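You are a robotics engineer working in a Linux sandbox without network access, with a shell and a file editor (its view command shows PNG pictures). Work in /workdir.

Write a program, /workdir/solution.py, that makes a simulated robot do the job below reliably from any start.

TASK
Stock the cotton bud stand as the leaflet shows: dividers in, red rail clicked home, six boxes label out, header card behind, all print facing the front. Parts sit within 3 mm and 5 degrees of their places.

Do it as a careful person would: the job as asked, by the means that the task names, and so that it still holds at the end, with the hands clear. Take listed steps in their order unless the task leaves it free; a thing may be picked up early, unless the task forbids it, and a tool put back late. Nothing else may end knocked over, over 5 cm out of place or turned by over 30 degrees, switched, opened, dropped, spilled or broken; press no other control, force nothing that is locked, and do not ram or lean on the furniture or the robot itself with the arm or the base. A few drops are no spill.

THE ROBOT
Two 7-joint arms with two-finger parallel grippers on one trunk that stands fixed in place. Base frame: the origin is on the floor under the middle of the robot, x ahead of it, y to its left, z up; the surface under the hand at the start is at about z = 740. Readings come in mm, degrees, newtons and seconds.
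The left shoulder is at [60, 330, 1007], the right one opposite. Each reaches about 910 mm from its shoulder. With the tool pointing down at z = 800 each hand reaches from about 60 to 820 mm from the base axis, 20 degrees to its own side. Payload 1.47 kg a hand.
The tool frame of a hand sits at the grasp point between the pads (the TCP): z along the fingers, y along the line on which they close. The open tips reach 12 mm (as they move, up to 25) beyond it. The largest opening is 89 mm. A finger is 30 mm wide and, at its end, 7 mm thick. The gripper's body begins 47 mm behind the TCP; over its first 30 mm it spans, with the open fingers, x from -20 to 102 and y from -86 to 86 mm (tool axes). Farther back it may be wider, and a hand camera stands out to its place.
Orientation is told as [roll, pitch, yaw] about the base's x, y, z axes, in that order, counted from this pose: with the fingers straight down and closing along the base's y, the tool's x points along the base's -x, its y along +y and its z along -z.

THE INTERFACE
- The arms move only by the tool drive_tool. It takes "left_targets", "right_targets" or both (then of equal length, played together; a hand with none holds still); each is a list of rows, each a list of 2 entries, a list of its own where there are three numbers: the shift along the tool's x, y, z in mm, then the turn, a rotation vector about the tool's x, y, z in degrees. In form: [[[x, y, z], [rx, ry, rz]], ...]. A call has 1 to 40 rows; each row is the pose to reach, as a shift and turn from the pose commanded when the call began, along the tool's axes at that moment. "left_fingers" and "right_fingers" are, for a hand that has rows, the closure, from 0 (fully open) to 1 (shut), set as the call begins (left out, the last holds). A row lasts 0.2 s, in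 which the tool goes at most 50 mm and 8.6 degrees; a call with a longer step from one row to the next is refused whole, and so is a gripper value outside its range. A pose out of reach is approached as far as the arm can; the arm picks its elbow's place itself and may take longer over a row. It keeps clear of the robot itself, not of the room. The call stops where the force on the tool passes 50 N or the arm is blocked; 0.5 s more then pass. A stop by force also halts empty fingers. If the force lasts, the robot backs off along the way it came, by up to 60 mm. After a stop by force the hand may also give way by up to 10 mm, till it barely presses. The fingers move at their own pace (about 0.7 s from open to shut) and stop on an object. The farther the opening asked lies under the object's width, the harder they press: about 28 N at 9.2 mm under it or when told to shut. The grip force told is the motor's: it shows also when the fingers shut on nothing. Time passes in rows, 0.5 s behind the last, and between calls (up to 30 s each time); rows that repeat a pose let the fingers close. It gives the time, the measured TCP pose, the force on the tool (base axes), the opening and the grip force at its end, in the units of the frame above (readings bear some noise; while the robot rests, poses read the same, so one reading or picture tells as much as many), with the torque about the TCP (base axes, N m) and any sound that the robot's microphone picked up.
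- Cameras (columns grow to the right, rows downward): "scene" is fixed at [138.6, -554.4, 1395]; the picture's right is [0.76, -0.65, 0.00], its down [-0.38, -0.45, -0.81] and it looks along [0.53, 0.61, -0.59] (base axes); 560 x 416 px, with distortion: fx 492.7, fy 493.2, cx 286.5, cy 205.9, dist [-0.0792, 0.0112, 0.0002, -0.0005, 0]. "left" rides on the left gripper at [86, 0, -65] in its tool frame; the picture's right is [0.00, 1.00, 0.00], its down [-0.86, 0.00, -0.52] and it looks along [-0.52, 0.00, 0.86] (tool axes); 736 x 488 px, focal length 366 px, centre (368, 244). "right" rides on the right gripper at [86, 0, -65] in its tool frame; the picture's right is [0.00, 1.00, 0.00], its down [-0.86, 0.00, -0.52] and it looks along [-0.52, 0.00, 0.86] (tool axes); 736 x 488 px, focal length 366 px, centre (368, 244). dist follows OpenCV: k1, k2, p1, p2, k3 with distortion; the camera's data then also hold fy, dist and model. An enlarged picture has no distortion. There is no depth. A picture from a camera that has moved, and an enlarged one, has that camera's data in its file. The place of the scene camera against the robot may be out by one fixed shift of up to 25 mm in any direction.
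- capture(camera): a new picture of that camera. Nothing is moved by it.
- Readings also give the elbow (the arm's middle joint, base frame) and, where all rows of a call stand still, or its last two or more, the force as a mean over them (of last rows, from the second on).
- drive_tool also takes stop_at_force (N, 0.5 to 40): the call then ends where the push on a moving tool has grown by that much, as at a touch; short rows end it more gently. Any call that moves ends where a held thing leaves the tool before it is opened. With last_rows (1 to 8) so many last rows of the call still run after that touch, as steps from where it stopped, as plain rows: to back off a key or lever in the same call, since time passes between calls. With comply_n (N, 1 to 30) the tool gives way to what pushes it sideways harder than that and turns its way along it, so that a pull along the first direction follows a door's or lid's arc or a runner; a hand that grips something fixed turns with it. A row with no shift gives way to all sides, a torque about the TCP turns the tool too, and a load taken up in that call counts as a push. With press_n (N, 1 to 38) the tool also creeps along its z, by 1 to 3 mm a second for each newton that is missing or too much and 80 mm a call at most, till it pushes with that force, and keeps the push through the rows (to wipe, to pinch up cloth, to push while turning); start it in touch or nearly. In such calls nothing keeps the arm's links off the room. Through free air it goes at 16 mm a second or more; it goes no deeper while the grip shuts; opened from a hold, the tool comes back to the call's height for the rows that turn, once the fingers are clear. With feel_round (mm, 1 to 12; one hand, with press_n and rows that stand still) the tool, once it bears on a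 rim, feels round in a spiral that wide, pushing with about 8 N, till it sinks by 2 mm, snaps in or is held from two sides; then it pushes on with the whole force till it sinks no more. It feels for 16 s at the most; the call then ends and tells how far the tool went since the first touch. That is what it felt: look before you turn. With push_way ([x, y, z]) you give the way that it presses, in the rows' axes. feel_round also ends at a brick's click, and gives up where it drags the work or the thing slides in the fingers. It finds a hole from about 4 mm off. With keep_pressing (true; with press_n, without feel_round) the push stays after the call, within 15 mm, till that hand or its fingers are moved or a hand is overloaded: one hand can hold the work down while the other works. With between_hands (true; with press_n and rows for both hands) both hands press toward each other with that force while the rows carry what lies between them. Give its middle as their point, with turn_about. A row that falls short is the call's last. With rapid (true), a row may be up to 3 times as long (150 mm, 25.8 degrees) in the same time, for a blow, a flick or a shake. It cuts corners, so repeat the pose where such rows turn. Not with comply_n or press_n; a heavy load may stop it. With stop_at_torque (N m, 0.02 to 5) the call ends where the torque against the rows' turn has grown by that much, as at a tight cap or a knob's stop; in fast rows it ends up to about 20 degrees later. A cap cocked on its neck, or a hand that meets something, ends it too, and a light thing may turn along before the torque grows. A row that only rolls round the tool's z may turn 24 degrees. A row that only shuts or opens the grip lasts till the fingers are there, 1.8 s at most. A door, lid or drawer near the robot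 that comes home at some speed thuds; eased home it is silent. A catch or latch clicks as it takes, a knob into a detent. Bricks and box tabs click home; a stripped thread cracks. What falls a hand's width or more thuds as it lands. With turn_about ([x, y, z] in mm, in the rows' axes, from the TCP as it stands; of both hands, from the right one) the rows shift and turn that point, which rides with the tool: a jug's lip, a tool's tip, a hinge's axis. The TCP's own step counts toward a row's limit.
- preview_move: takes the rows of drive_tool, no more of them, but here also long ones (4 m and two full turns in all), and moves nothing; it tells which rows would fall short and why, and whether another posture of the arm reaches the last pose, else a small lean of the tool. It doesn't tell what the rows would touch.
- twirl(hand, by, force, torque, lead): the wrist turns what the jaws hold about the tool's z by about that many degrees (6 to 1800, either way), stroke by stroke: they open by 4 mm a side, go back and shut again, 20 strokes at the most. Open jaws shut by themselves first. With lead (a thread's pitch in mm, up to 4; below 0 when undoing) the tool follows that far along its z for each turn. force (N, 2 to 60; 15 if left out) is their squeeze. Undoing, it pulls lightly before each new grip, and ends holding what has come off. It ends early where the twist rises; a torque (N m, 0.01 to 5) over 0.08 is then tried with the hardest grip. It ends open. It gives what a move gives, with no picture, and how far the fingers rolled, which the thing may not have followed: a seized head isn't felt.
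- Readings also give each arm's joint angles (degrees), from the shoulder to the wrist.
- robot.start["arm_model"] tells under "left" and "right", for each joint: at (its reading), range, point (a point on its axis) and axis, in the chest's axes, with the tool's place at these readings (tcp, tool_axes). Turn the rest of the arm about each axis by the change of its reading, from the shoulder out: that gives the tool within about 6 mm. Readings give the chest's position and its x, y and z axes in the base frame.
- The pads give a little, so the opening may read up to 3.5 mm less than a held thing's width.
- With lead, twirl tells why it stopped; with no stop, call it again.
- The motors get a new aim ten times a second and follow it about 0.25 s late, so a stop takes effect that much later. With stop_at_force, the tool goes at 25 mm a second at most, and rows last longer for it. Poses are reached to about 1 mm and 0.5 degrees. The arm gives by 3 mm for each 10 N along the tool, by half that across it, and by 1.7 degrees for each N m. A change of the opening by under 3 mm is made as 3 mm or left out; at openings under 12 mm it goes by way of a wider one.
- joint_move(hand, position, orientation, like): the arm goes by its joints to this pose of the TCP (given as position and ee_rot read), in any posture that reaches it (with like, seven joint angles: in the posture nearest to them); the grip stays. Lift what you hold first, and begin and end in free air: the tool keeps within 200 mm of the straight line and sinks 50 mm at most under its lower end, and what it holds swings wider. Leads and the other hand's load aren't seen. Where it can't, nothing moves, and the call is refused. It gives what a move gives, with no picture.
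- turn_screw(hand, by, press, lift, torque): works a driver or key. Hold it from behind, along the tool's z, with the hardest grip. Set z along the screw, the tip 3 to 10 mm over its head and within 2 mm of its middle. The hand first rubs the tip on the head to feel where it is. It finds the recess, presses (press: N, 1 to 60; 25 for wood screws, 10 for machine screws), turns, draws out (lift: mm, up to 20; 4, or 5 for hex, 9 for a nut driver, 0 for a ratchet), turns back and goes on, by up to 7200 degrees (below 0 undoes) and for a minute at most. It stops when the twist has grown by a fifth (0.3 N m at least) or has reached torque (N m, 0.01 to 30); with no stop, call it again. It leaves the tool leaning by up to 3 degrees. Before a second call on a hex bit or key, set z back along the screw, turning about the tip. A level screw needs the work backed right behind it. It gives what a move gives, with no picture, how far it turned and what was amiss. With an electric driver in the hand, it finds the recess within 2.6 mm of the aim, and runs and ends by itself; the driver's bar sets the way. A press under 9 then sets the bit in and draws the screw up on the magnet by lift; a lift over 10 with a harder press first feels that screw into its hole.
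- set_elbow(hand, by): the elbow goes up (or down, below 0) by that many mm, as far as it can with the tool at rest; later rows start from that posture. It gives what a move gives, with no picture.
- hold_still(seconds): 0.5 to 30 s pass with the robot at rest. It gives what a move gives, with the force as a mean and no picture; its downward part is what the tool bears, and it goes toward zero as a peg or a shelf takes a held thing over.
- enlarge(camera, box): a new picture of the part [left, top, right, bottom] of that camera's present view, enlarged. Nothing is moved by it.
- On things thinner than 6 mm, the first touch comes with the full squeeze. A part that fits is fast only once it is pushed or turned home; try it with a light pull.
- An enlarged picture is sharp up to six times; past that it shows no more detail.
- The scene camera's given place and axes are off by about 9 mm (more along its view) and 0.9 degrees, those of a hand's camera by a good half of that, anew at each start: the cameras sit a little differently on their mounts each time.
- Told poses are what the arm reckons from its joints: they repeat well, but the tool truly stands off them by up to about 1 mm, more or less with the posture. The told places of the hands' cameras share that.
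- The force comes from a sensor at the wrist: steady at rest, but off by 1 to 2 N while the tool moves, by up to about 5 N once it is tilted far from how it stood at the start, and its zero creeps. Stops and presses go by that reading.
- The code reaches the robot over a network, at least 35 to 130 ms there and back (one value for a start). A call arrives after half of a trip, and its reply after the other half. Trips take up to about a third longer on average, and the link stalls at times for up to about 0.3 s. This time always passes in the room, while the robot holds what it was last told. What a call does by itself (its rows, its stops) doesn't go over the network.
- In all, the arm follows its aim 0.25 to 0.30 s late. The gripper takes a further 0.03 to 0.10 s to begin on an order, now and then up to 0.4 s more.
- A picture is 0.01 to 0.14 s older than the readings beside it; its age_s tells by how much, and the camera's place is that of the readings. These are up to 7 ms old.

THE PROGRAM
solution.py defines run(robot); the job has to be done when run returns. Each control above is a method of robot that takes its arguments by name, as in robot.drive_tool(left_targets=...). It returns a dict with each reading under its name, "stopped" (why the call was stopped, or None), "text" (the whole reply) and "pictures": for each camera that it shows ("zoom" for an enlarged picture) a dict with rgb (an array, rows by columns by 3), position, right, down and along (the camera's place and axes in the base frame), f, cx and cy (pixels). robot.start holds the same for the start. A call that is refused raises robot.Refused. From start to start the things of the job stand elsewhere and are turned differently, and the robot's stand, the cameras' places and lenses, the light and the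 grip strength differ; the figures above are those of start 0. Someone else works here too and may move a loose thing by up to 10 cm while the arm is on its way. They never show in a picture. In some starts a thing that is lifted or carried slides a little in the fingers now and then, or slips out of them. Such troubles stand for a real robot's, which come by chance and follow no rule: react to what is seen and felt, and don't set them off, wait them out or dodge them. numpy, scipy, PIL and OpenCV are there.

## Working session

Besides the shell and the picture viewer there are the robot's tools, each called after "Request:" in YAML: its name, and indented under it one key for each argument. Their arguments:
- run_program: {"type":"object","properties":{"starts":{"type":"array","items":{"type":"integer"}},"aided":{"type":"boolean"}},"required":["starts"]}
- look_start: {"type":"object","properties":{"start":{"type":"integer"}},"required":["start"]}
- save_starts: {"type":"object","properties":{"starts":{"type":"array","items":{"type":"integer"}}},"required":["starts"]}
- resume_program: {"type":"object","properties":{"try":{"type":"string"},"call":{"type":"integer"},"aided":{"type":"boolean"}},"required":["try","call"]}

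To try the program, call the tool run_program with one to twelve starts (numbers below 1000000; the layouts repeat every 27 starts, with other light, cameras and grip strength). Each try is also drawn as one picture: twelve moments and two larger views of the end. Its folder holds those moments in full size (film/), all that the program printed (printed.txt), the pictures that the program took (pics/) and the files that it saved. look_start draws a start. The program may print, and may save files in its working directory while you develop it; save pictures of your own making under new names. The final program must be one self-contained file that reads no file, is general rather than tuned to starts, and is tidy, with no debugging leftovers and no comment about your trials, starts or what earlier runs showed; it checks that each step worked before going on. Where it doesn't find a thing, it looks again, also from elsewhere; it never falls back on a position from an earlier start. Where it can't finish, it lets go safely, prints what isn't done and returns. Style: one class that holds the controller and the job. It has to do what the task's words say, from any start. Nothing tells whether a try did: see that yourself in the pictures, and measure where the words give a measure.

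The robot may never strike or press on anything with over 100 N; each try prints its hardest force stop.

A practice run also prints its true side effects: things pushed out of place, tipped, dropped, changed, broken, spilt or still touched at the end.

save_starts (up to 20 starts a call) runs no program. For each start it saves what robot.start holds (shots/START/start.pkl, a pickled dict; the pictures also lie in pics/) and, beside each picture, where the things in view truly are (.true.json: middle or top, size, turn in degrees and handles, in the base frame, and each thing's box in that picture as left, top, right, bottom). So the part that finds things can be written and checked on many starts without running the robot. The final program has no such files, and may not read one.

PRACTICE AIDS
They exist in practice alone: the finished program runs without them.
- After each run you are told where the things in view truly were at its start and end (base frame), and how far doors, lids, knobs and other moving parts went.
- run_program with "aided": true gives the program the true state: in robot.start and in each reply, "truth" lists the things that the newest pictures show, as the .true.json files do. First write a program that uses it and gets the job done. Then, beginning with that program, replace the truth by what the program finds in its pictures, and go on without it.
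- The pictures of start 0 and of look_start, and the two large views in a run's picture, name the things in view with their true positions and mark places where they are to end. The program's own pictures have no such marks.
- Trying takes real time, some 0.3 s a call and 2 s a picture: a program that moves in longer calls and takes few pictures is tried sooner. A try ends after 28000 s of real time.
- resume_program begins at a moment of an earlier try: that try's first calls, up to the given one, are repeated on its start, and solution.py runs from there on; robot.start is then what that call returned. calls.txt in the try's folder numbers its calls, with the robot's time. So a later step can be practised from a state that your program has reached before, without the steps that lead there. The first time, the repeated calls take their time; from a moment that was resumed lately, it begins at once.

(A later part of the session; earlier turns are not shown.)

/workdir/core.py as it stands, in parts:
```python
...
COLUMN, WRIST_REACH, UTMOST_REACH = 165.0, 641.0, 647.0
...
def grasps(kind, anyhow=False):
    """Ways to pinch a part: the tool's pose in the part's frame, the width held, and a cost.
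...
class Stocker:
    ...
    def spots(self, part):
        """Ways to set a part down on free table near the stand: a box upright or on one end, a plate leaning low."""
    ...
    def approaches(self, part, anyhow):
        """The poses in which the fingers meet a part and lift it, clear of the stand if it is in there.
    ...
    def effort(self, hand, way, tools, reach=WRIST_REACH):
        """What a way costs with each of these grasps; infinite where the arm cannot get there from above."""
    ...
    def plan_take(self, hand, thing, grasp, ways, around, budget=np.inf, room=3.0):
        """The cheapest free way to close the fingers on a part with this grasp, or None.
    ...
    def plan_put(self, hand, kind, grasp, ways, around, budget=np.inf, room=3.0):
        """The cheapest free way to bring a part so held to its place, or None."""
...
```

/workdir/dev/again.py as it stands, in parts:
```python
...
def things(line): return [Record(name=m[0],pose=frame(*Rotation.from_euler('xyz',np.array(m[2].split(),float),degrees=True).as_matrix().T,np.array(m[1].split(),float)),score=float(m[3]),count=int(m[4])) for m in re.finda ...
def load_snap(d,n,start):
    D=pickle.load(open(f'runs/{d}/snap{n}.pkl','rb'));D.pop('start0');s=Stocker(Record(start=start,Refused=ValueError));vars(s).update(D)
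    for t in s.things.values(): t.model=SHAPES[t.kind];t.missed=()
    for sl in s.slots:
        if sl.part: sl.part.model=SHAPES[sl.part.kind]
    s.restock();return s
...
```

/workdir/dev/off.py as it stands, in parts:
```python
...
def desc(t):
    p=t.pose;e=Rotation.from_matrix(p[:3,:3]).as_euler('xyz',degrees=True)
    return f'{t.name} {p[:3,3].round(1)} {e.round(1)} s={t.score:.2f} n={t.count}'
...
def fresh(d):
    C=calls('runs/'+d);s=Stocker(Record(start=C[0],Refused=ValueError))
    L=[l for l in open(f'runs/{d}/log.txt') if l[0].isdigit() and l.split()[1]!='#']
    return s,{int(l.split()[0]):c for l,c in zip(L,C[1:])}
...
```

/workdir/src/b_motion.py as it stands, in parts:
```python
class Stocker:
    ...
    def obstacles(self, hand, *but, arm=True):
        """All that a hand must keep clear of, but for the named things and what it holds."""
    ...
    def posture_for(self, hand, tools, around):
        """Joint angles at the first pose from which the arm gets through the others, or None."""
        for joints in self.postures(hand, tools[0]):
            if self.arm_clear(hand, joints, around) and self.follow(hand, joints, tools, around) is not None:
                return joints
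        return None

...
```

```bash
cd /workdir && cat src/c_vision.py src/d_finding.py
```

```text
    # ---- Pictures ----

    def picture(self, hand, focus=None):
        """A view from a hand at rest, enlarged around the focus points if there are any."""
        tool = self.tool(hand)
        if focus is None:
            shot = self.robot.capture(camera=hand)['pictures'][hand]
        else:
            lens = self.robot.start['pictures'][hand]
            plain = Record(camera=tool @ self.mount[hand], f=lens['f'], centre=(lens['cx'], lens['cy']))
            pixels, size = self.project(plain, focus)[0], np.array(lens['rgb'].shape[1::-1])
            half = size / 2 * np.clip((np.ptp(pixels, axis=0) / size).max() * 1.2, 0.2, 1)
            middle = np.clip((pixels.min(0) + pixels.max(0)) / 2, half, size - half)
            box = np.r_[middle - half, middle + half].round().astype(int).tolist()
            shot = self.robot.enlarge(camera=hand, box=box)['pictures']['zoom']
        white = self.white.setdefault(hand, np.median(shot['rgb'].reshape(-1, 3), axis=0) + 1)
        other = OTHER[hand]
        hands = [gripper(self.opening(hand)).solids[:9] @ inv(tool),
                 gripper(self.opening(other)).solids @ inv(self.tool(other))]
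        return Record(hand=hand, tool=tool, camera=tool @ self.mount[hand], f=shot['f'],
                      centre=np.array([shot['cx'], shot['cy']]) - 0.5,
                      image=(shot['rgb'] / white).astype(np.float32),
                      hands=np.vstack(hands) - (0, 0, 0, 2.0), maps={})

    def look(self, hand, target, eye, spin=0):
        self.aim(hand, np.asarray(target, float), np.asarray(eye, float), spin)
        self.settle()
        return self.picture(hand)

    @staticmethod
    def project(view, points):
        """The pixels of points, and their depths."""
        seen = (points - view.camera[:3, 3]) @ view.camera[:3, :3]
        depth = np.maximum(seen[..., 2], 1)
        return seen[..., :2] / depth[..., None] * view.f + view.centre, depth

    @staticmethod
    def framed(view, pixels, border=4):
        return ((pixels > border) & (pixels < np.array(view.image.shape[1::-1]) - border - 1)).all(-1)

    def screens(self, group):
        """The solids of all known things that are not in a group."""
        names = [thing.name for thing in group]
        return solids_of(thing for thing in self.things.values() if not thing.lost and thing.name not in names)

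    def sight(self, thing, view, solids, stride=1):
        """The edge points of a thing that no solid hides, and how each should look in the view.

        Where both faces of an edge show well, the one that looks more upward is the brighter one;
        but not on a dark thing.
        """
        model, eye, axes = thing.model, view.camera[:3, 3], thing.pose[:3, :3]
        local, sides, colour = model.points[::stride], model.sides[::stride], model.colour[::stride]
        slant = (sides * unit(carry(inv(thing.pose), eye) - local)[:, None]).sum(2).min(1)[:, None]
        crease, across = slant > 0, sides[:, 1] - sides[:, 0]
        fall = np.sign((-across @ axes[2]).round(1)) * (colour != DARK).any(1)
        outward = np.where(crease, across * fall[:, None], model.outward[::stride])
        points = carry(thing.pose, local)
        (pixels, along, across), (depth, _, _) = self.project(view, points + 0.1 * np.array(
            [0 * local, model.along[::stride], outward]) @ axes.T)
        along, across, least = along - pixels, across - pixels, 0.015 * view.f / depth
        normal = unit(along[:, ::-1] * (-1, 1))
        facing = (normal * across).sum(1)
        keep = (depth > 20) & (np.linalg.norm(along, axis=1) > least) & (np.abs(facing) > least)
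        keep[keep] = ~hidden(points[keep], eye, solids)
        return Record(local=local[keep], points=points[keep], pixels=pixels[keep],
                      normal=(normal * np.sign(facing)[:, None])[keep], ridge=model.ridge[::stride][keep],
                      colour=np.where(crease, GREY * (slant > 0.06), colour)[keep])

    def match(self, view, seen, reach):
        """Looks for each edge point within reach pixels across its edge: offsets and strengths."""
        steps = np.arange(-reach - 3, reach + 3.1, 0.5)
        across = seen.pixels[:, None] + seen.normal[:, None] * steps[:, None]
        along = seen.normal[:, None, ::-1] * (-1, 1)
        profile = np.mean([cv2.remap(view.image, (across + k * along).astype(np.float32), None,
                                     cv2.INTER_CUBIC, borderMode=cv2.BORDER_REPLICATE)
                           for k in (-1.5, 0, 1.5)], axis=0)
        slope = -2 * ndimage.gaussian_filter1d(profile, 1.4, axis=1, order=1, mode='nearest')
        bend = -5 * ndimage.gaussian_filter1d(profile, 1.8, axis=1, order=2, mode='nearest')
        signed = (np.where(seen.ridge[:, None, None], bend, slope) * seen.colour[:, None]).sum(2)
        response = np.where(seen.colour.any(1)[:, None], signed, np.sqrt((slope ** 2).mean(2)))
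        response /= 0.3 + 0.7 * profile.mean((1, 2))[:, None]
        before, here, after = response[:, 4:-6], response[:, 5:-5], response[:, 6:-4]
        steps = steps[5:-5]
        peaks = np.where((here >= before) & (here > after) & (here > 0), here, 0)
        best = np.argmax(np.sqrt(peaks) * np.exp(-0.5 * (steps / reach) ** 2), axis=1)
        a, b, c, strength = (v[np.arange(len(best)), best] for v in (before, here, after, peaks))
        offset = steps[best] + np.clip(0.25 * (a - c) / np.minimum(a - 2 * b + c, -1e-6), -0.5, 0.5)
        return offset, strength

    def fit(self, things, views, reaches=(5, 3, 2, 2), loose=None, hints=None):
        """Moves things, and a little the cameras, till the things' edges lie on those in the views.

        Each thing comes with its slack: the spread of six small steps about its pivot. Loose is
        the same for each camera. With hints, one for each view of how the things seem moved in it,
        a step common to all cameras is sought too. Gives the views with their cameras moved. Each
        thing's score is then the share of its visible edge points that were found.
        """
        loose = [(0.3, 0.06)] * len(views) if loose is None else loose
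        spread = np.concatenate([thing.slack for thing in things] + [np.repeat(s, 3) for s in loose]
                                + [np.repeat((8, 1) if hints else (1e-4, 1e-4), 3)])
        steps = np.zeros((len(things) + len(views) + 1, 6))
        origins, cameras = [thing.pose @ shift(*thing.pivot) for thing in things], [v.camera for v in views]
        views = [Record(**vars(view)) for view in views]
        for view, step, hint in zip(views, steps[len(things):], hints or ()):
            step[:] = to_step(inv(hint @ view.camera) @ view.camera)
            view.camera = inv(hint) @ view.camera
        others = self.screens(things)
        for reach in reaches:
            solids = np.vstack([others, solids_of(things)])
            pairs = []
            for (i, thing), (j, view) in product(enumerate(things), enumerate(views)):
                seen = self.sight(thing, view, np.vstack([solids, view.hands]))
                inside = self.framed(view, seen.pixels)
                if inside.any():
                    seen = Record(**{key: value[inside] for key, value in vars(seen).items()})
                    offset, strength = self.match(view, seen, reach)
                    pairs.append(Record(i=i, j=j, seen=seen, strength=strength,
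                                        goal=seen.pixels + seen.normal * offset[:, None]))
            for _ in range(3):
                normal, right = np.diag(spread ** -2.0), -steps.ravel() / spread ** 2
                for pair in pairs:
                    thing, view = things[pair.i], views[pair.j]
                    point = carry(inv(view.camera) @ thing.pose, pair.seen.local)
                    flat, n = point[:, :2] / point[:, 2:], pair.seen.normal
                    pair.miss = ((pair.goal - view.centre - flat * view.f) * n).sum(1)
                    pair.leeway = np.maximum(0.45 * view.f / point[:, 2], 1)
                    pull = np.column_stack([n, -(flat * n).sum(1)]) * view.f / point[:, 2:]
                    own = pull @ view.camera[:3, :3].T @ thing.pose[:3, :3]
                    rows = np.zeros((len(n), len(steps), 6))
                    rows[:, pair.i] = np.c_[own, np.radians(np.cross(pair.seen.local - thing.pivot, own))]
                    rows[:, -1] = rows[:, len(things) + pair.j] = -np.c_[pull, np.radians(np.cross(point, pull))]
                    rows = rows.reshape(len(n), -1)
                    weight = np.clip(pair.strength / 0.08 - 0.2, 0, 1) / (1 + (pair.miss * 4 / reach) ** 2)
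                    normal += rows.T @ (rows * weight[:, None])
                    right += rows.T @ (pair.miss * weight)
                steps += np.linalg.solve(normal, right).reshape(-1, 6)
                for thing, origin, step in zip(things, origins, steps):
                    thing.pose = origin @ from_step(step) @ shift(*-thing.pivot)
                for view, camera, step in zip(views, cameras, steps[len(things):]):
                    view.common = from_step(steps[-1])
                    view.camera = camera @ view.common @ from_step(step)
        for i, thing in enumerate(things):
            found = [(p.strength > 0.02) & (np.abs(p.miss) < p.leeway) for p in pairs if p.i == i]
            thing.count = sum(map(len, found))
            thing.score = sum(map(np.sum, found)) / (thing.count + 5)
        return views

    def printed(self, thing, views):
        """Above zero if the views show a thing's print where it should be, below zero if it is missing."""
        total, solids = 0.0, np.vstack([self.screens([thing]), solids_of([thing])])
        for view, mark in product(views, thing.model.prints):
            points, eye = carry(thing.pose, mark.points), view.camera[:3, 3]
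            pixels = self.project(view, points)[0]
            shown = self.framed(view, pixels) & ~hidden(points, eye, np.vstack([solids, view.hands]))
            shown = shown.reshape(2, -1).all(0)
            if shown.any() and unit(eye - points[0]) @ thing.pose[:3, :3] @ mark.normal > 0.2:
                u, v = pixels.reshape(2, -1, 2)[:, shown].round().astype(int).T
                on, off = view.image[v, u].mean(0)
                contrast = (on - off) @ mark.colour / (0.1 + (on + off).mean() / 2)
                total += shown.mean() * (np.clip(contrast / 0.14, 0, 2) - 1)
        return total

    def right_way_round(self, thing, views, doubt=0.45):
        """A thing's pose, turned over if its print speaks for that by more than the doubt."""
        poses = [thing.pose @ turn(axis, 180, thing.model.middle) for axis in (0 * X, Z, X, Y)]
        return poses[np.argmax([self.printed(moved(thing, pose=pose), views) - doubt * (pose is not poses[0])
                                for pose in poses])]

    @staticmethod
    def edge_maps(view, colour, blur):
        """For twelve directions, how near each pixel lies to an edge of that colour and direction, up to 120."""
        key = tuple(colour), blur
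        if key not in view.maps:
            smooth = cv2.GaussianBlur(view.image, (0, 0), 0.8)
            light = 0.3 + 0.7 * cv2.blur(smooth.mean(2), (7, 7))
            channel = smooth @ (colour if np.any(colour) else GREY).astype(np.float32)
            du, dv = (cv2.Sobel(channel, -1, *order) / -8 / light for order in ((1, 0), (0, 1)))
            maps = []
            for angle in np.radians(np.arange(12) * 30):
                c, s = float(np.cos(angle)), float(np.sin(angle))
                facing = du * c + dv * s
                strength = (facing if np.any(colour) else np.abs(facing)) - np.abs(du * s - dv * c)
                strength = np.clip(strength / 0.05 - 0.1, 0, 1)
                strength = cv2.dilate(strength, np.ones((2 * (blur // 2) + 1,) * 2, np.uint8))
                strength = cv2.GaussianBlur(strength, (0, 0), blur * 0.5)
                maps.append(strength - 0.7 * cv2.blur(strength, (8 * blur + 9,) * 2))
            view.maps[key] = (np.array(maps) * 120).round().astype(np.int8)
        return view.maps[key]

    def scan(self, things, views, plane, places, angles, step, solids=np.zeros((0, 8, 4))):
        """Tries things as one group at many places and angles in a plane.

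        Gives, for the best angles at the best places, a score and the move that brings them there.
        """
        found, middle = [], places.mean(0)
        offsets = (places - middle) @ plane[:3, :2].T
        for angle in angles:
            group = [moved(thing, plane @ shift(*middle) @ turn(Z, angle) @ inv(plane)) for thing in things]
            blocking = np.vstack([solids_of(group), solids])
            total, inside, count = np.zeros(len(places)), np.zeros(len(places)), 0
            for thing, view in product(group, views):
                stride = round(np.sqrt(len(thing.model.points)) / 5)
                seen = self.sight(thing, view, np.vstack([blocking, view.hands]), stride)
                range_to = np.linalg.norm(carry(plane, (*middle, 0)) - view.camera[:3, 3])
                blur = min((1, 2, 3, 5, 8), key=lambda b: abs(b - 0.7 * step * view.f / range_to))
                x, y, z = (np.float32(carry(inv(view.camera), seen.points).T[..., None])
                           + np.float32((offsets @ view.camera[:3, :3]).T[:, None]))
                scale, (rows, columns) = np.float32(view.f) / np.maximum(z, 1), view.image.shape[:2]
                u, v = ((w * scale + np.float32(c + 0.5)).astype(np.int32) for w, c in zip((x, y), view.centre))
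                framed = (u > 4) & (u < columns - 5) & (v > 4) & (v < rows - 5)
                way = np.round(np.degrees(np.arctan2(*seen.normal.T[::-1])) / 30).astype(np.int32) % 12
                cells = ((way[:, None] * rows + v) * columns + u) * framed
                for colour in set(map(tuple, seen.colour)):
                    own = (seen.colour == colour).all(1)
                    total += (self.edge_maps(view, np.array(colour), blur).take(cells[own]) * framed[own]).sum(0)
                inside += framed.sum(0)
                count += len(way)
            scores = total / np.maximum(inside, 0.5 * count + 1)
            best = np.argmax(scores)
            found.append((scores[best], plane @ shift(*places[best]) @ turn(Z, angle) @ inv(plane)))
        scores = np.array([score for score, _ in found])
        peaks = scores == ndimage.maximum_filter1d(scores, 5, mode='nearest')
        return sorted((hit for hit, peak in zip(found, peaks) if peak), key=lambda hit: -hit[0])[:3]

    # ---- Finding things ----

    @staticmethod
    def thing(kind, pose=np.eye(4), name=None, rest=None):
        """A thing that stands on the table, or in a rest."""
        lean = 2.0 if kind in ('divider', 'card', 'rail') else 0.15
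        return Record(name=name or kind, kind=kind, model=SHAPES[kind], pose=pose, rest=rest, lost=False,
                      astray=False, sought=0, missed=(), count=0, score=0.0, pivot=np.zeros(3),
                      slack=np.array([10, 10, 0.5, lean, 0.15, 5]))

    def group(self, thing):
        """A thing, and with it the rest that it is or stands in, and what else stands in that."""
        rest = thing.rest or thing.name
        return [thing] + [other for other in self.things.values()
                          if other is not thing and rest in (other.name, other.rest)]

    def warm(self, view, points, within):
        """Which points lie, in the view, within so many mm of something wooden, red or yellow."""
        if 'warm' not in view.maps:
            red, _, blue = cv2.split(cv2.blur(view.image, (3, 3)))
            cool = (red - blue < 0.11 * (red + blue + 0.2)).astype(np.uint8)
            view.maps['warm'] = cv2.distanceTransform(cool, cv2.DIST_L2, 3)
        pixels, depth = self.project(view, points)
        framed = self.framed(view, pixels)
        u, v = (pixels * framed[:, None]).astype(int).T
        return framed & (view.maps['warm'][v, u] < within * view.f / depth)

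    def search(self, group, views, area, yaws, mark=None, tries=12):
        """Finds copies of a group of things that stands at the origin, in an area of the table.

        A mark (height, mm) narrows the search to where warm colour shows that near the group's axis.
        """
        hits, plane = [], shift(z=TABLE)
        group = [moved(thing, plane) for thing in group]
        for x, y in product(*(np.arange(low, high, 100) for low, high in area)):
            places = block(np.arange(x, x + 100, 4.0), np.arange(y, y + 100, 4.0), [TABLE + 40])
            aside = [(np.abs(self.project(v, places.mean(0))[0] / v.centre - 1).max(), i) for i, v in enumerate(views)]
            seeing = [views[i] for off, i in sorted(aside)[:2] if off < 1.1]
            if mark and seeing:
                places[:, 2] = TABLE + mark[0]
                places = places[np.any([self.warm(view, places, mark[1]) for view in seeing], axis=0)]
            if seeing and len(places):
                hits += self.scan(group, seeing, plane, places[:, :2], yaws, 4)
        for view in views:
            view.maps.clear()
        found = [[moved(thing, move) for thing in group] for _, move in sorted(hits, key=lambda hit: -hit[0])[:tries]]
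        for copies in found:
            self.fit(copies, views, (6, 4, 3, 2, 2))
        return sorted(found, key=lambda copies: -sum(thing.score for thing in copies))

    def refine(self, group, views, span=9, twist=4, plane=None):
        """Copies of things that stand together, moved by up to span mm if the views show them better so."""
        step = max(1.5, span / 25)
        hits = self.scan(group, views, levelled(group[0].pose) if plane is None else plane, grid(span, step),
                         np.linspace(-twist, twist, 9 if twist < 10 else 25), step, self.screens(group))
        results = []
        for move, bonus in [(np.eye(4), 0.04)] + [(move, 0) for _, move in hits[:2]]:
            copies = [moved(thing, move, slack=np.minimum(thing.slack, (1, 3, 3, 3, 3, 2))) for thing in group]
            self.fit(copies, views, (7, 5, 3, 2, 2))
            results.append((sum(copy.count * (copy.score + bonus - 0.5) for copy in copies), copies))
        return self.seat(max(results, key=lambda result: result[0])[1], views)

    def lengthwise(self, group, views):
        """A rail's long edges fit anywhere along it; moves it and its rest to where their ends fit too."""
        places, copies = np.outer(np.arange(-130, 131, 2), (1, 0)), []
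        for thing in group:
            solids = np.vstack([self.screens(group), solids_of(other for other in group if other is not thing)])
            copies.append(moved(thing, self.scan([thing], views, thing.pose, places, [0], 2, solids)[0][1]))
        self.fit(copies, views, (3, 2, 2))
        return copies if sum(new.score - old.score for new, old in zip(copies, group)) > 0.03 else group

    def seat(self, group, views):
        """Fits once more the parts of a group that stand in a rest, now with their feet in its slots."""
        group = self.lengthwise(group, views) if 'rail' in group[0].kind and len(views) > 1 else group
        rests = {thing.name: thing for thing in group}
        parts = [thing for thing in group if thing.rest in rests]
        for part in parts:
            rest = rests[part.rest].pose
            own = inv(rest) @ part.pose
            slot = np.sign(own[1, 3]) * REST_SLOT * (part.rest == 'card rest')
            twist = np.degrees(np.arctan(own[1, 0] / own[0, 0]))
            top = carry(part.pose, part.model.corners.max(0) * Z)
            part.pose = upright(rest @ shift(own[0, 3], slot, own[2, 3]) @ turn(Z, -twist) @ frame(*own[:3, :3].T, 0 * X))
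            _, aside, high = carry(inv(part.pose), top)
            part.pose = part.pose @ turn(X, -np.degrees(np.arctan2(aside, high)))
            part.slack = part.slack * (1, 0, 1, 1, 1, 0) + (0, 0.2, 0, 0, 0, 0.1)
        if parts:
            self.fit(group, views, (3, 2, 2))
            for part in parts:
                part.slack = part.slack * (1, 0, 1, 1, 1, 0) + (0, 10, 0, 0, 0, 5)
        return group

    def calibrate(self, hand, views):
        """Corrects where a camera sits on its hand, from views of the stand; tells if that worked."""
        stand = self.thing('stand', levelled(self.things['stand'].pose))
        stand.slack[2] = 0.3
        hints = [self.scan([stand], [view], stand.pose, grid(28, 2), np.arange(-4, 4.1), 2)[0][1]
                 for view in views]
        correction = self.fit([stand], views, (7, 5, 3, 2, 2), hints=hints)[0].common
        if stand.score < 0.8:
            return False
        self.things['stand'] = stand
        self.mount[hand] = self.mount[hand] @ correction
        return True

    def overview(self):
        """Views of the whole table from both hands, from other places after each setback."""
        views = []
        for hand, (ahead, aside, back) in product(HANDS, ((650, 190, (150, -60)), (640, 450, (80, 50)))):
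            target = np.array([ahead, aside * SIDE[hand], TABLE])
            eye = target + (-back[0] - 70 * (self.setbacks % 3), (60 * (self.setbacks % 2) - back[1]) * SIDE[hand], 500)
            views.append(self.look(hand, target, eye))
        return views

    def find_stand(self, views):
        """Finds the stand, in each camera's views apart, as the cameras do not agree yet."""
        found = [stand for hand in HANDS for stand, in self.search(
            [self.thing('stand')], [view for view in views if view.hand == hand],
            ((500, 860), (-200, 300)), np.arange(-125, -54, 2.5), tries=3) if stand.score > 0.7]
        if not found:
            raise RuntimeError('the stand is not to be seen')
        self.things['stand'] = max(found, key=lambda stand: stand.score * stand.count)

    def calibrate_hands(self):
        middle = carry(self.things['stand'].pose, (0, 0, 40))
        for hand in HANDS:
            places = (-110, (-110, 60, 260)), (-35, (-40, -20, 290)), (35, (-160, 120, 230)), (110, (-80, 20, 270))
            if hand not in self.calibrated:
                views = [self.look(hand, middle, middle + np.multiply(eye, (1, SIDE[hand], 1)), spin)
                         for spin, eye in places]
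                if not self.calibrate(hand, views):
                    raise RuntimeError(f'the {hand} camera does not show the stand well')
                self.calibrated.append(hand)
                self.watch(hand)

    def watch(self, hand):
        """Puts a hand beside the stand, out of the other one's way, with the stand in its view."""
        middle = carry(self.things['stand'].pose, (0, 0, 50))
        back, aside, up = ((230, 330, 310), (290, 290, 270), (170, 350, 350))[self.setbacks // 2 % 3]
        self.aim(hand, middle, middle + (-back, aside * SIDE[hand], up), 180)
        if self.opening(hand) < 80 and not self.holds(hand):
            self.fingers(hand, FULL_OPENING)

    def find_parts(self, views):
        """Finds the leaflet, the rests and the parts."""
        def best(group, area, yaws, mark=None, tries=12, least=0.7):
            found = self.search(group, views, area, yaws, mark, tries)
            if not found or found[0][-1].score < least:
                raise RuntimeError(f'the {group[-1].name} is not to be seen')
            self.things.update({thing.name: thing for thing in self.seat(found[0], views)})

        area, (x, y) = ((360, 960), (-560, 740)), self.things['stand'].pose[:2, 3]
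        best([self.thing('leaflet')], ((x + 150, x + 350), (y - 130, y + 170)), np.arange(-110, -69, 4), None, 4, 0.45)
        boxes = []
        for box, in self.search([self.thing('box', shift(-20))], views, area, np.arange(0, 360, 12), (76, 4), 30):
            if box.score > 0.65 and distance(centre(box), solids_of(boxes + [self.things['stand']])) > 15:
                boxes.append(moved(box, name=f'box {len(boxes) + 1}'))
        if len(boxes) < 6:
            raise RuntimeError('not all boxes are to be seen')
        self.things.update({box.name: box for box in boxes[:6]})
        for kind, name, pose, yaws, mark in (
                ('rail', 'rail', shift(z=5), np.arange(-180, 0, 2), (20, 8)),
                ('card', 'card', shift(0, REST_SLOT, 6), np.arange(0, 360, 4), (30, 35)),
                ('divider', 'right divider', shift(z=6), np.arange(0, 360, 5), (30, 15))):
            best([self.thing(kind + ' rest'), self.thing(kind, pose, name, kind + ' rest')], area, yaws, mark)
            self.things[name].pose = self.right_way_round(self.things[name], views)
        slot = self.things['card rest'].pose @ shift(0, -REST_SLOT, 6)
        copies = [self.refine([self.thing('divider', slot @ turn(Z, yaw), 'left divider', 'card rest')], views, 3, 1)[0]
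                  for yaw in (0, 180)]
        self.things['left divider'] = max(copies, key=lambda copy: copy.score)
        left, right = self.things['card rest'].pose[1, 3] + 140, self.things['divider rest'].pose[1, 3] - 75
        self.fences = [block((280, 1200), (left, 1200), (TABLE, TABLE + 140)),
                       block((280, 1200), (-1200, right), (TABLE, TABLE + 110))]

    def take_stock(self):
        self.things = {}
        views = self.overview()
        self.find_stand(views)
        self.calibrate_hands()
        for view in views:
            view.camera = view.tool @ self.mount[view.hand]
        self.find_parts(views)
        self.surveyed = True
        self.note(*self.things.values())
```

```bash
cd /workdir && cat dev/again.py dev/mock.py dev/world.py dev/planall.py t4.py; cat dev/chaos.py dev/try1.py; cat lg.sh res.sh
```

```text
"""python -m dev.again KINDS WHAT runs... : repeats the logged close looks / measurements / checks with the present code"""
from dev.off import *
import re
T=r'\[([a-z0-9 ]+?) \[([^]]*)\] \[([^]]*)\] s=([\d.]+) n=(\d+)\]'
def things(line): return [Record(name=m[0],pose=frame(*Rotation.from_euler('xyz',np.array(m[2].split(),float),degrees=True).as_matrix().T,np.array(m[1].split(),float)),score=float(m[3]),count=int(m[4])) for m in re.findall(T,line)]
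def load_snap(d,n,start):
    D=pickle.load(open(f'runs/{d}/snap{n}.pkl','rb'));D.pop('start0');s=Stocker(Record(start=start,Refused=ValueError));vars(s).update(D)
    for t in s.things.values(): t.model=SHAPES[t.kind];t.missed=()
    for sl in s.slots:
        if sl.part: sl.part.model=SHAPES[sl.part.kind]
    s.restock();return s
def each(d,kinds,what):
    s0,K=fresh(d);start=s0.robot.start
    sn=sorted(int(f.split('snap')[1][:-4]) for f in glob.glob(f'runs/{d}/snap*.pkl'));hand=tool=None;looked={}
    for line in open(f'runs/{d}/log.txt'):
        w=line.split()
        if len(w)<3 or w[1]!='#': continue
        n=int(w[0])
        if w[2]=='plan':
            hand=re.search(r' (left|right) [\d.]+ ',line).group(1);depth,width=map(float,line.split('[')[0].split()[-2:])
        if w[2] not in('close','measured','check'): continue
        old=things(line);part=old[1] if w[2]=='measured' else old[0]
        if w[2] not in what or not any(k in part.name for k in kinds): continue
        s=load_snap(d,max(m for m in sn if m<n),start)
        if part.name not in s.things: continue
        p=s.things[part.name]
        if w[2]=='close':
            if gap(p.pose,part.pose)[0]>150: continue
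            new=s.refine(s.group(p),[view_at(s,K,n)])[0]
        else:
            if K[n][0]!='enlarge' or K[n-1][0]!='capture': continue
            hand=K[n-1][1]['camera'];V=[view_at(s,K,m) for m in(n-1,n)];feed=list(V);s.picture=lambda *a:feed.pop(0);s.settle=lambda:None
            notes=[];s.note=lambda *a:notes.append(a)
            if w[2]=='measured':
                s.things['stand'].pose=old[0].pose
                step=np.array(line.rsplit('[',1)[1].strip('] \n').split(),float);s.lay(p,part.pose@inv(from_step(step))) if p.astray else None;p.pose=part.pose@inv(from_step(step));p.rest=None
                s.held=Record(hand=hand,part=p,grasp=Record(tool=inv(p.pose)@s.tool(hand),depth=depth,width=width))
                try: s.measure()
                except RuntimeError as e: print('  ',e)
                new=[a for a in notes if a[0]=='measured'][-1][2]
            else:
                slot=next(sl for sl in s.slots if sl.sits is None);slot.part=p;s.lay(p,s.things['stand'].pose@slot.place);s.held=None
                s.sits(slot,s.sight_stand(hand));new=[a for a in notes if a[0]=='check'][-1][1]
        yield n,w[2],part,new,s
if __name__=='__main__':
    kinds,what=sys.argv[1].split(','),sys.argv[2].split(',')
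    for d in sys.argv[3:]:
        d=d.split('/')[-1]
        for n,k,old,new,s in each(d,kinds,what):
            print(d,n,k,old.name,f'{old.score:.2f}/{old.count} -> {new.score:.2f}/{new.count}',to_step(inv(old.pose)@new.pose).round(1),flush=True)
"""planning-only stand-in: hands jump, parts go where planned"""
from dev.off import *
def put_hand(s,hand,pose,joints,width):
    s.state=dict(s.state);s.state[hand+'_position']=pose[:3,3].tolist();s.state[hand+'_ee_rot']=Rotation.from_matrix(pose[:3,:3]@TOOL_DOWN).as_euler('xyz',degrees=True).tolist()
    s.state[hand+'_joint angles']=np.degrees(joints).tolist();s.state[hand+'_grip_width']=width;s.aimed[hand]=pose
    if s.holds(hand): s.held.part.pose=pose@inv(s.held.grasp.tool)
def g2s(g): return f'w{g.width}d{g.depth:.0f}@{g.tool[:3,3].round().astype(int).tolist()}z{g.tool[:3,2].round(1).tolist()}'.replace(' ','')
def mock(s):
    out=[]
    for h in HANDS: put_hand(s,h,*s.home(h),88)
    def go(hand,goal,posture):
        around=s.obstacles(hand);r=s.route(s.traveller(hand),goal,posture,around)
        if r is None:
            r=s.route(s.traveller(hand),*s.home(hand),around)
            if r is None: raise RuntimeError('no route home')
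            put_hand(s,hand,*s.home(hand),s.opening(hand));r=s.route(s.traveller(hand),goal,posture,around);out.append('(via home)')
            if r is None: raise RuntimeError('no route')
        put_hand(s,hand,goal,posture,s.opening(hand))
    def lift(plan):
        h=plan.hand;(s.go_home if plan.part.astray else s.watch)(OTHER[h]);s.state[h+'_grip_width']=plan.take.opening;go(h,plan.take.tools[0],plan.take.posture)
        s.held=Record(hand=h,part=plan.part,grasp=plan.grasp);plan.part.rest=None
        put_hand(s,h,plan.take.tools[-1],s.follow(h,plan.take.posture,plan.take.tools,s.obstacles(h,arm=False)),plan.grasp.width);out.append(f'take {h[0]} {plan.part.name} {g2s(plan.grasp)} c{plan.cost:.1f}')
    def set_down(put=None):
        h,part=s.held.hand,s.held.part;put=(put and s.way_for_held([put.way])) or s.way_for_held(s.spots(part))
        if put is None: raise RuntimeError('no spot')
        go(h,put.tools[0],put.posture);s.held=None;s.lay(part,put.way.poses[-1]);out.append(f'down {part.pose[:3,3].round()} up{part.pose[2,:3].round(1)}');put_hand(s,h,*s.home(h),88)
    def insert(slot):
        put=s.way_in(slot);h=s.held.hand;go(h,put.tools[0],put.posture);out.append('IN '+h[0]);slot.part=s.things.pop(s.held.part.name);slot.sits=slot.place;s.held=None;s.restock();put_hand(s,h,*s.home(h),88)
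    def pinch(h,part,grasp,take):
        s.held=Record(hand=h,part=part,grasp=grasp);put_hand(s,h,take.tools[1],s.solve(h,take.tools[1],s.joints(h)),grasp.width);out.append(f'over {h[0]} {g2s(grasp)}')
    def let_go(held,o):
        p=s.tool(held.hand)@shift(z=-held.grasp.depth-14);put_hand(s,held.hand,p,s.solve(held.hand,p,s.joints(held.hand)),o)
    def fingers(h,o): s.state[h+'_grip_width']=o
    def slide_card(): s.things['card'].pose=s.things['card rest'].pose@shift(10,20,6.8)@turn(Y,-14.5)@shift(100);out.append('slide')
    def draw_stand():
        stand=s.things['stand'];first=stand.pose;around=joined([(t.model,t.pose) for t in s.things.values() if t is not stand])
        if s.card_stretch(stand.pose)>=WRIST_REACH-11:
            while s.card_stretch(stand.pose)>WRIST_REACH-16 and clearance(SHAPES['stand'],[stand.pose],around)>6 and gap(stand.pose,first)[0]<38: stand.pose=stand.pose@turn(Z,.5,208*X)
            out.append(f'DRAW {gap(stand.pose,first)[0]:.0f} {s.card_stretch(stand.pose):.0f}')
    no=lambda *a,**k:None
    vars(s).update(go_home=lambda h:put_hand(s,h,*s.home(h),s.opening(h)),travel=go,lift=lift,set_down=set_down,insert=insert,pinch=pinch,let_go=let_go,fingers=fingers,settle=no,regard=no,picture=no,move=no,slide_card=slide_card,draw_stand=draw_stand)
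    return out
from dev.off import *
from lay import truth
def world(n):
    s=Stocker(Record(start=pickle.load(open(f'shots/{n}/start.pkl','rb')),Refused=ValueError))
    T=truth(n);P=lambda t:shift(*t['centre'][:2],TABLE)@turn(Z,t['yaw'])
    if n==14: T.append(dict(name='lane divider',centre=[703,557],yaw=26))
    def add(name,kind,pose): s.things[name]=s.thing(kind,pose,name,{"divider 1":"card rest","divider 2":"divider rest","card":"card rest","rail":"rail rest"}.get(name))
    k=0
    for t in T:
        if t['name']=='cotton bud stand': add('stand','stand',P(t));add('leaflet','leaflet',shift(t['centre'][0]+225,t['centre'][1]+40,TABLE)@turn(Z,-90))
        if t['name']=='new bud box': k+=1;add(f'box {k}','box',P(t))
        if t['name']=='price rail': add('rail','rail',P(t)@shift(z=5));add('rail rest','rail rest',P(t))
        if t['name']=='header card': add('card','card',P(t)@shift(z=6));add('card rest','card rest',P(t)@shift(y=-20.5))
        if t['name']=='lane divider':
            if t['centre'][1]>0: add('divider 1','divider',P(t)@shift(z=6))
            else: add('divider 2','divider',P(t)@shift(z=6));add('divider rest','divider rest',P(t))
    L=s.things['leaflet'];B=joined([(t.model,t.pose) for t in s.things.values() if t is not L])
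    for dx,dy in sorted(product(range(0,60,10),range(-120,100,10)),key=lambda d:np.hypot(*d)):
        if clearance(L.model,[shift(dx,dy)@L.pose],B,20)>15: L.pose=shift(dx,dy)@L.pose;break
    l=s.things['card rest'].pose[1,3]+140;r=s.things['divider rest'].pose[1,3]-70
    s.fences=[block((280,1200),(l,1200),(TABLE,TABLE+140)),block((280,1200),(-1200,r),(TABLE,TABLE+110))]
    return s
def tilt(p): 
    g=p.grasp.tool;return f"{p.hand[0]}{p.part.name.split()[-1][:2]} c{p.cost:.1f} t{np.degrees(np.arctan2(g[0,2],-g[2,2])):.0f} d{p.grasp.depth} l{np.degrees(np.arcsin(p.put.way.poses[-1][2,1])):.0f}"
from dev.world import *
from dev.mock import mock
for n in map(int,sys.argv[1:]):
    s=world(n);t0=time.time();out=mock(s)
    try:
        for slot in s.slots: s.fill(slot)
    except RuntimeError as e: out.append(f'FAIL {e}')
    print(n,round(time.time()-t0),' '.join(o.split()[-1] if o.startswith('take') else '' if o.startswith('IN') else f'[{o}]' for o in out),flush=True)
from dev.mock import *
for i in map(int,sys.argv[1:]):
    f=drops()[i];s,V,p,T=drop(f)
    try: p.pose=pickle.load(open(f'/tmp/pose{i}.pkl','rb'));s.lay(p,p.pose)
    except FileNotFoundError:
        s.lay(p,p.pose);p.lost=True;s.sort_out(p,V);pickle.dump(p.pose,open(f'/tmp/pose{i}.pkl','wb'))
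    s.slots=[Record(**dict(vars(a),part=b.part,sits=b.sits)) for a,b in zip(s.places(),s.slots)]
    s.things={k:t for k,t in s.things.items() if t is p or t.kind!='box' or p.kind!='box'}
    s.things.pop("left divider",0) if i==6 else 0
    out=mock(s);t0=time.time();slot=next(sl for sl in s.slots if sl.kind==p.kind and sl.sits is None);s.setbacks=3
    try: s.fill(slot)
    except RuntimeError as e: out.append(f'FAIL {e}')
    print(i,f't{time.time()-t0:.0f}',' | '.join(out),flush=True)
PLANS = {0: [0, 2], 1: [3, 5, 7], 2: [1, 4, 9], 3: [2, 6, 8]}
class Chaos(Dev):
    """practice only: lets parts fall on their way"""
    def pass_along(s, hand, route):
        i = sum(slot.sits is not None for slot in s.slots)
        if not (s.holds(hand) and route and i in s.todo): return super().pass_along(hand, route)
        s.todo.remove(i)
        way = [p for a, b in zip(route.out.way, route.out.way[1:]) for p in between(a, b, 15, 6)] + route.tools[1:]
        back = route.into.way[::-1]; way += [p for a, b in zip(back, back[1:]) for p in between(a, b, 15, 6)]
        k = s.rng.integers(1, len(way) + 1); held = s.held
        s.play(hand, way[:k]); s.held = None
        s.play(hand, (way[k:] + way[-1:] * 3)[:3], opening=held.grasp.width + 8)
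        s.note('DROP', held.part, k, len(way)); s.held = held; s.fingers(hand, 0)
def run(robot):
    s = begin(robot, Chaos)
    if not RESUME:
        s.rng = np.random.default_rng(int(abs(s.robot.start['pictures']['scene']['f']) * 1000))
        s.todo = list(PLANS[CHOICE if CHOICE is not None else int(s.rng.integers(4))]); print('drops', s.todo)
    try: s.work()
    finally: print('cpu', round(time.process_time()), 'calls', s.robot.n)
CHOICE = None
RESUME = None
import os, builtins
cv2.setNumThreads(1)
try:
    import threadpoolctl; threadpoolctl.threadpool_limits(1)
except Exception: pass
class Dev(Stocker):
    def note(s, *a): s.robot.say('#', *map(desc, a))
    def advance(s):
        snap(s, s.robot)
        try: return super().advance()
        except Exception: s.note(traceback.format_exc(-3)); raise
def begin(robot, cls):
    r = Rec(robot)
    if RESUME:
        d = pickle.load(open(RESUME, 'rb')); r.start = d.pop('start0'); r.n = int(RESUME.split('snap')[1][:-4])
        s = cls(r); vars(s).update(d); s.state = robot.start
        s.settle(); s.aimed = {h: s.tool(h) for h in HANDS}
    else: s = cls(r)
    return s
def run(robot):
    s = begin(robot, Dev)
    try: s.work()
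    finally: print('cpu', round(time.process_time()), 'calls', s.robot.n)
#!/bin/bash
# lg.sh run from to : compact log
grep -v -E 'hold_still|capture|enlarge' runs/$1/log.txt | awk -v a=${2:-0} -v b=${3:-99999} '$1>=a && $1<=b' | sed -E 's/ q \[[^]]*\]//; s/drive_tool/dr/; s/joint_move/jm/; s/  +/ /g; s/\[ /[/g; s/the force on the tool changed.*/TOUCH/' | cut -c1-${W:-230}
#!/bin/bash
# res.sh run call [tail]: build with resume from snapshot
sed "s#^RESUME = None#RESUME = '/workdir/runs/$1/snap$2.pkl'#" ${3:-dev/try1.py} > /tmp/tail.py; python build.py dev/rec.py /tmp/tail.py
```

```bash
cd /workdir && ls runs | tail -15; ls runs/035_start28 | head -80; grep -n -i setback runs/035_start*/printed.txt
```

```text
034_start72
034_start73
034_start74
035_start17
035_start20
035_start23
035_start24
035_start25
035_start26
035_start27
035_start28
035_start29
035_start30
035_start54
035_start74
calls.pkl
calls.txt
film
film.png
log.txt
pics
printed.txt
snap0.pkl
snap135.pkl
snap168.pkl
snap194.pkl
snap207.pkl
snap256.pkl
snap265.pkl
snap313.pkl
snap325.pkl
snap375.pkl
snap403.pkl
snap405.pkl
snap407.pkl
snap408.pkl
snap409.pkl
snap410.pkl
snap411.pkl
snap412.pkl
snap46.pkl
snap80.pkl
solution.py
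runs/035_start17/printed.txt:1:Setback: the right hand did not get through.
runs/035_start23/printed.txt:1:Setback: the box 4 does not sit in its place.
runs/035_start28/printed.txt:1:Setback: the box 6 slipped out of the fingers.
runs/035_start28/printed.txt:2:Setback: the box 5 is not where it was.
runs/035_start28/printed.txt:3:Setback: the box 4 slipped out of the fingers.
runs/035_start28/printed.txt:4:Setback: no box can be brought to its place.
runs/035_start28/printed.txt:5:Setback: no box can be brought to its place.
runs/035_start28/printed.txt:6:Setback: no box can be brought to its place.
runs/035_start28/printed.txt:7:Setback: no box can be brought to its place.
runs/035_start28/printed.txt:8:Setback: no box can be brought to its place.
runs/035_start28/printed.txt:9:Setback: no box can be brought to its place.
runs/035_start28/printed.txt:10:Setback: no box can be brought to its place.
runs/035_start28/printed.txt:11:Setback: no box can be brought to its place.
runs/035_start29/printed.txt:1:Setback: the box 3 is not where it was.
runs/035_start29/printed.txt:2:Setback: the box 3 does not sit in its place.
runs/035_start30/printed.txt:1:Setback: the left camera does not show the stand well.
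runs/035_start54/printed.txt:1:Setback: the box 3 slipped out of the fingers.
runs/035_start54/printed.txt:2:Setback: the left hand did not get through.
runs/035_start54/printed.txt:3:Setback: the left hand did not get through.
runs/035_start54/printed.txt:4:Setback: the left hand did not get through.
runs/035_start54/printed.txt:5:Setback: the left hand did not get through.
runs/035_start54/printed.txt:6:Setback: the left hand did not get through.
runs/035_start54/printed.txt:7:Setback: the left hand did not get through.
runs/035_start54/printed.txt:8:Setback: the left hand did not get through.
runs/035_start54/printed.txt:9:Setback: the left hand did not get through.
```

```bash
cd /workdir && export OMP_NUM_THREADS=1 OPENBLAS_NUM_THREADS=1 && cat > /tmp/a.py <<'E'
from dev.again import *
from dev.mock import *
d,n,name='035_start28',403,'box 6'
s0,K=fresh(d);s=load_snap(d,n,s0.robot.start)
print([desc(t) for t in s.things.values() if t.kind=='box'])
p=[t for t in s.things.values() if t.kind=='box' and t.astray][0]
ways=s.spots(p);print(len(ways))
hand='left'
options=grasps('box',True);around=s.obstacles(hand,p.name,arm=False);tools=np.array([g.tool for g in options]);ap=s.approaches(p,True)
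taking=np.min([s.effort(hand,w,tools) for w in ap],axis=0)
putting=np.min([s.effort(hand,w,tools) for w in ways],axis=0)
pr=np.array([g.cost for g in options]);least=pr+taking+putting
c=0
for i in np.argsort(least)[:400]:
    g=options[i];t=s.plan_take(hand,p,g,ap,around)
    if not t: continue
    tp=s.posture_for(hand,t.tools,around)
    if tp is None: print('no take posture',g2s(g));continue
    res=[]
    costs=[float(s.effort(hand,w,g.tool,UTMOST_REACH)) for w in ways]
    for j in np.argsort(costs)[:24]:
        put=s.plan_put(hand,'box',g,[ways[j]],around)
        res.append('-' if not put else 'x' if s.posture_for(hand,put.tools,around) is None else 'O')
    print(g2s(g),round(least[i],1),''.join(res),np.sort(costs)[[0,23]].round(1));c+=1
    if c>12: break
E
time PYTHONPATH=. python /tmp/a.py
```

```text
Traceback (most recent call last):
  File "/tmp/a.py", line 1, in <module>
    from dev.again import *
  File "/workdir/dev/again.py", line 2, in <module>
    from dev.off import *
  File "/workdir/dev/off.py", line 2, in <module>
    from core import *
  File "/workdir/core.py", line 16, in <module>
    import cv2
ModuleNotFoundError: No module named 'cv2'

real	0m0.107s
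user	0m0.067s
sys	0m0.015s
```

```bash
cd /workdir && echo $PYTHONPATH; export OMP_NUM_THREADS=1 OPENBLAS_NUM_THREADS=1 && cp /tmp/a.py t5.py && time python t5.py
```

```text
['box 6 [405.  313.5 758.6] [ 90.1  -1.1 -50.2] s=0.00 n=0']
138
no take posture w76d34@[-4,9,38]z[-0.7,-0.7,0.0]
w76d34@[4,9,38]z[0.7,-0.7,0.0] 8.3 Ox-OOOOOOO--OOOOO-OOxx-- [6.1 6.4]
no take posture w76d34@[9,9,38]z[-0.7,-0.7,0.0]
w76d34@[-9,9,38]z[0.7,-0.7,0.0] 8.4 OxOOOOOOOOOOOOOOOOOOxOOO [6.1 6.4]
no take posture w76d34@[-16,9,38]z[-0.7,-0.7,0.0]
w76d34@[16,9,38]z[0.7,-0.7,0.0] 8.5 ------------------------ [6.1 6.4]
no take posture w76d34@[22,9,38]z[-0.7,-0.7,0.0]
no take posture w76d26@[2,15,38]z[-0.7,-0.7,0.0]
w76d34@[-22,9,38]z[0.7,-0.7,0.0] 8.6 OxOOOOOOOOOOOOOOOOOOxOOO [6.1 6.4]
w76d26@[-2,15,38]z[0.7,-0.7,0.0] 8.6 OxOOOOOOOOOOOOOOOOOOxxOO [6.1 6.4]
w76d34@[4,6,38]z[-0.5,-0.9,0.0] 8.6 xxOOxxxxOOOOOOOOOOOOOOxx [6.9 7.2]
no take posture w76d26@[-11,15,38]z[-0.7,-0.7,0.0]
no take posture w76d42@[15,8,38]z[-0.9,-0.5,0.0]
no take posture w76d42@[15,9,38]z[-0.9,-0.5,0.0]
w76d26@[11,15,38]z[0.7,-0.7,0.0] 8.7 Ox-OOOOOOO--OOOOO--Oxx-- [6.1 6.4]
no take posture w76d26@[15,15,38]z[-0.7,-0.7,0.0]
w76d26@[-15,15,38]z[0.7,-0.7,0.0] 8.8 OxOOOOOOOOOOOOOOOOOOxOOO [6.1 6.4]
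w76d34@[14,6,38]z[-0.5,-0.9,0.0] 8.8 ------------------------ [6.9 7.2]
w76d34@[14,6,38]z[-0.5,-0.9,0.0] 8.8 xxOOOxxxOOOOOOOOOOOOOOxx [6.9 7.2]
no take posture w76d42@[-15,8,38]z[0.9,-0.5,0.0]
no take posture w76d34@[34,9,38]z[-0.7,-0.7,0.0]
no take posture w76d42@[-15,9,38]z[0.9,-0.5,0.0]
w76d34@[17,6,38]z[0.5,-0.9,0.0] 8.9 xxxxxxxxxxOOOOOOOOOxOxxx [6.9 7.2]
w76d34@[-34,9,38]z[0.7,-0.7,0.0] 8.9 OxOOOOOOOOOOOOOOOOOOxOOO [6.1 6.4]
no take posture w76d42@[31,7,38]z[-0.9,-0.5,0.0]
no take posture w76d26@[27,15,38]z[-0.7,-0.7,0.0]
w76d26@[-3,13,38]z[-0.5,-0.9,0.0] 8.9 xxOOxxxxOOOOOOOOOOOxOOxx [6.9 7.2]
real	0m4.423s
user	0m4.156s
sys	0m0.205s
```

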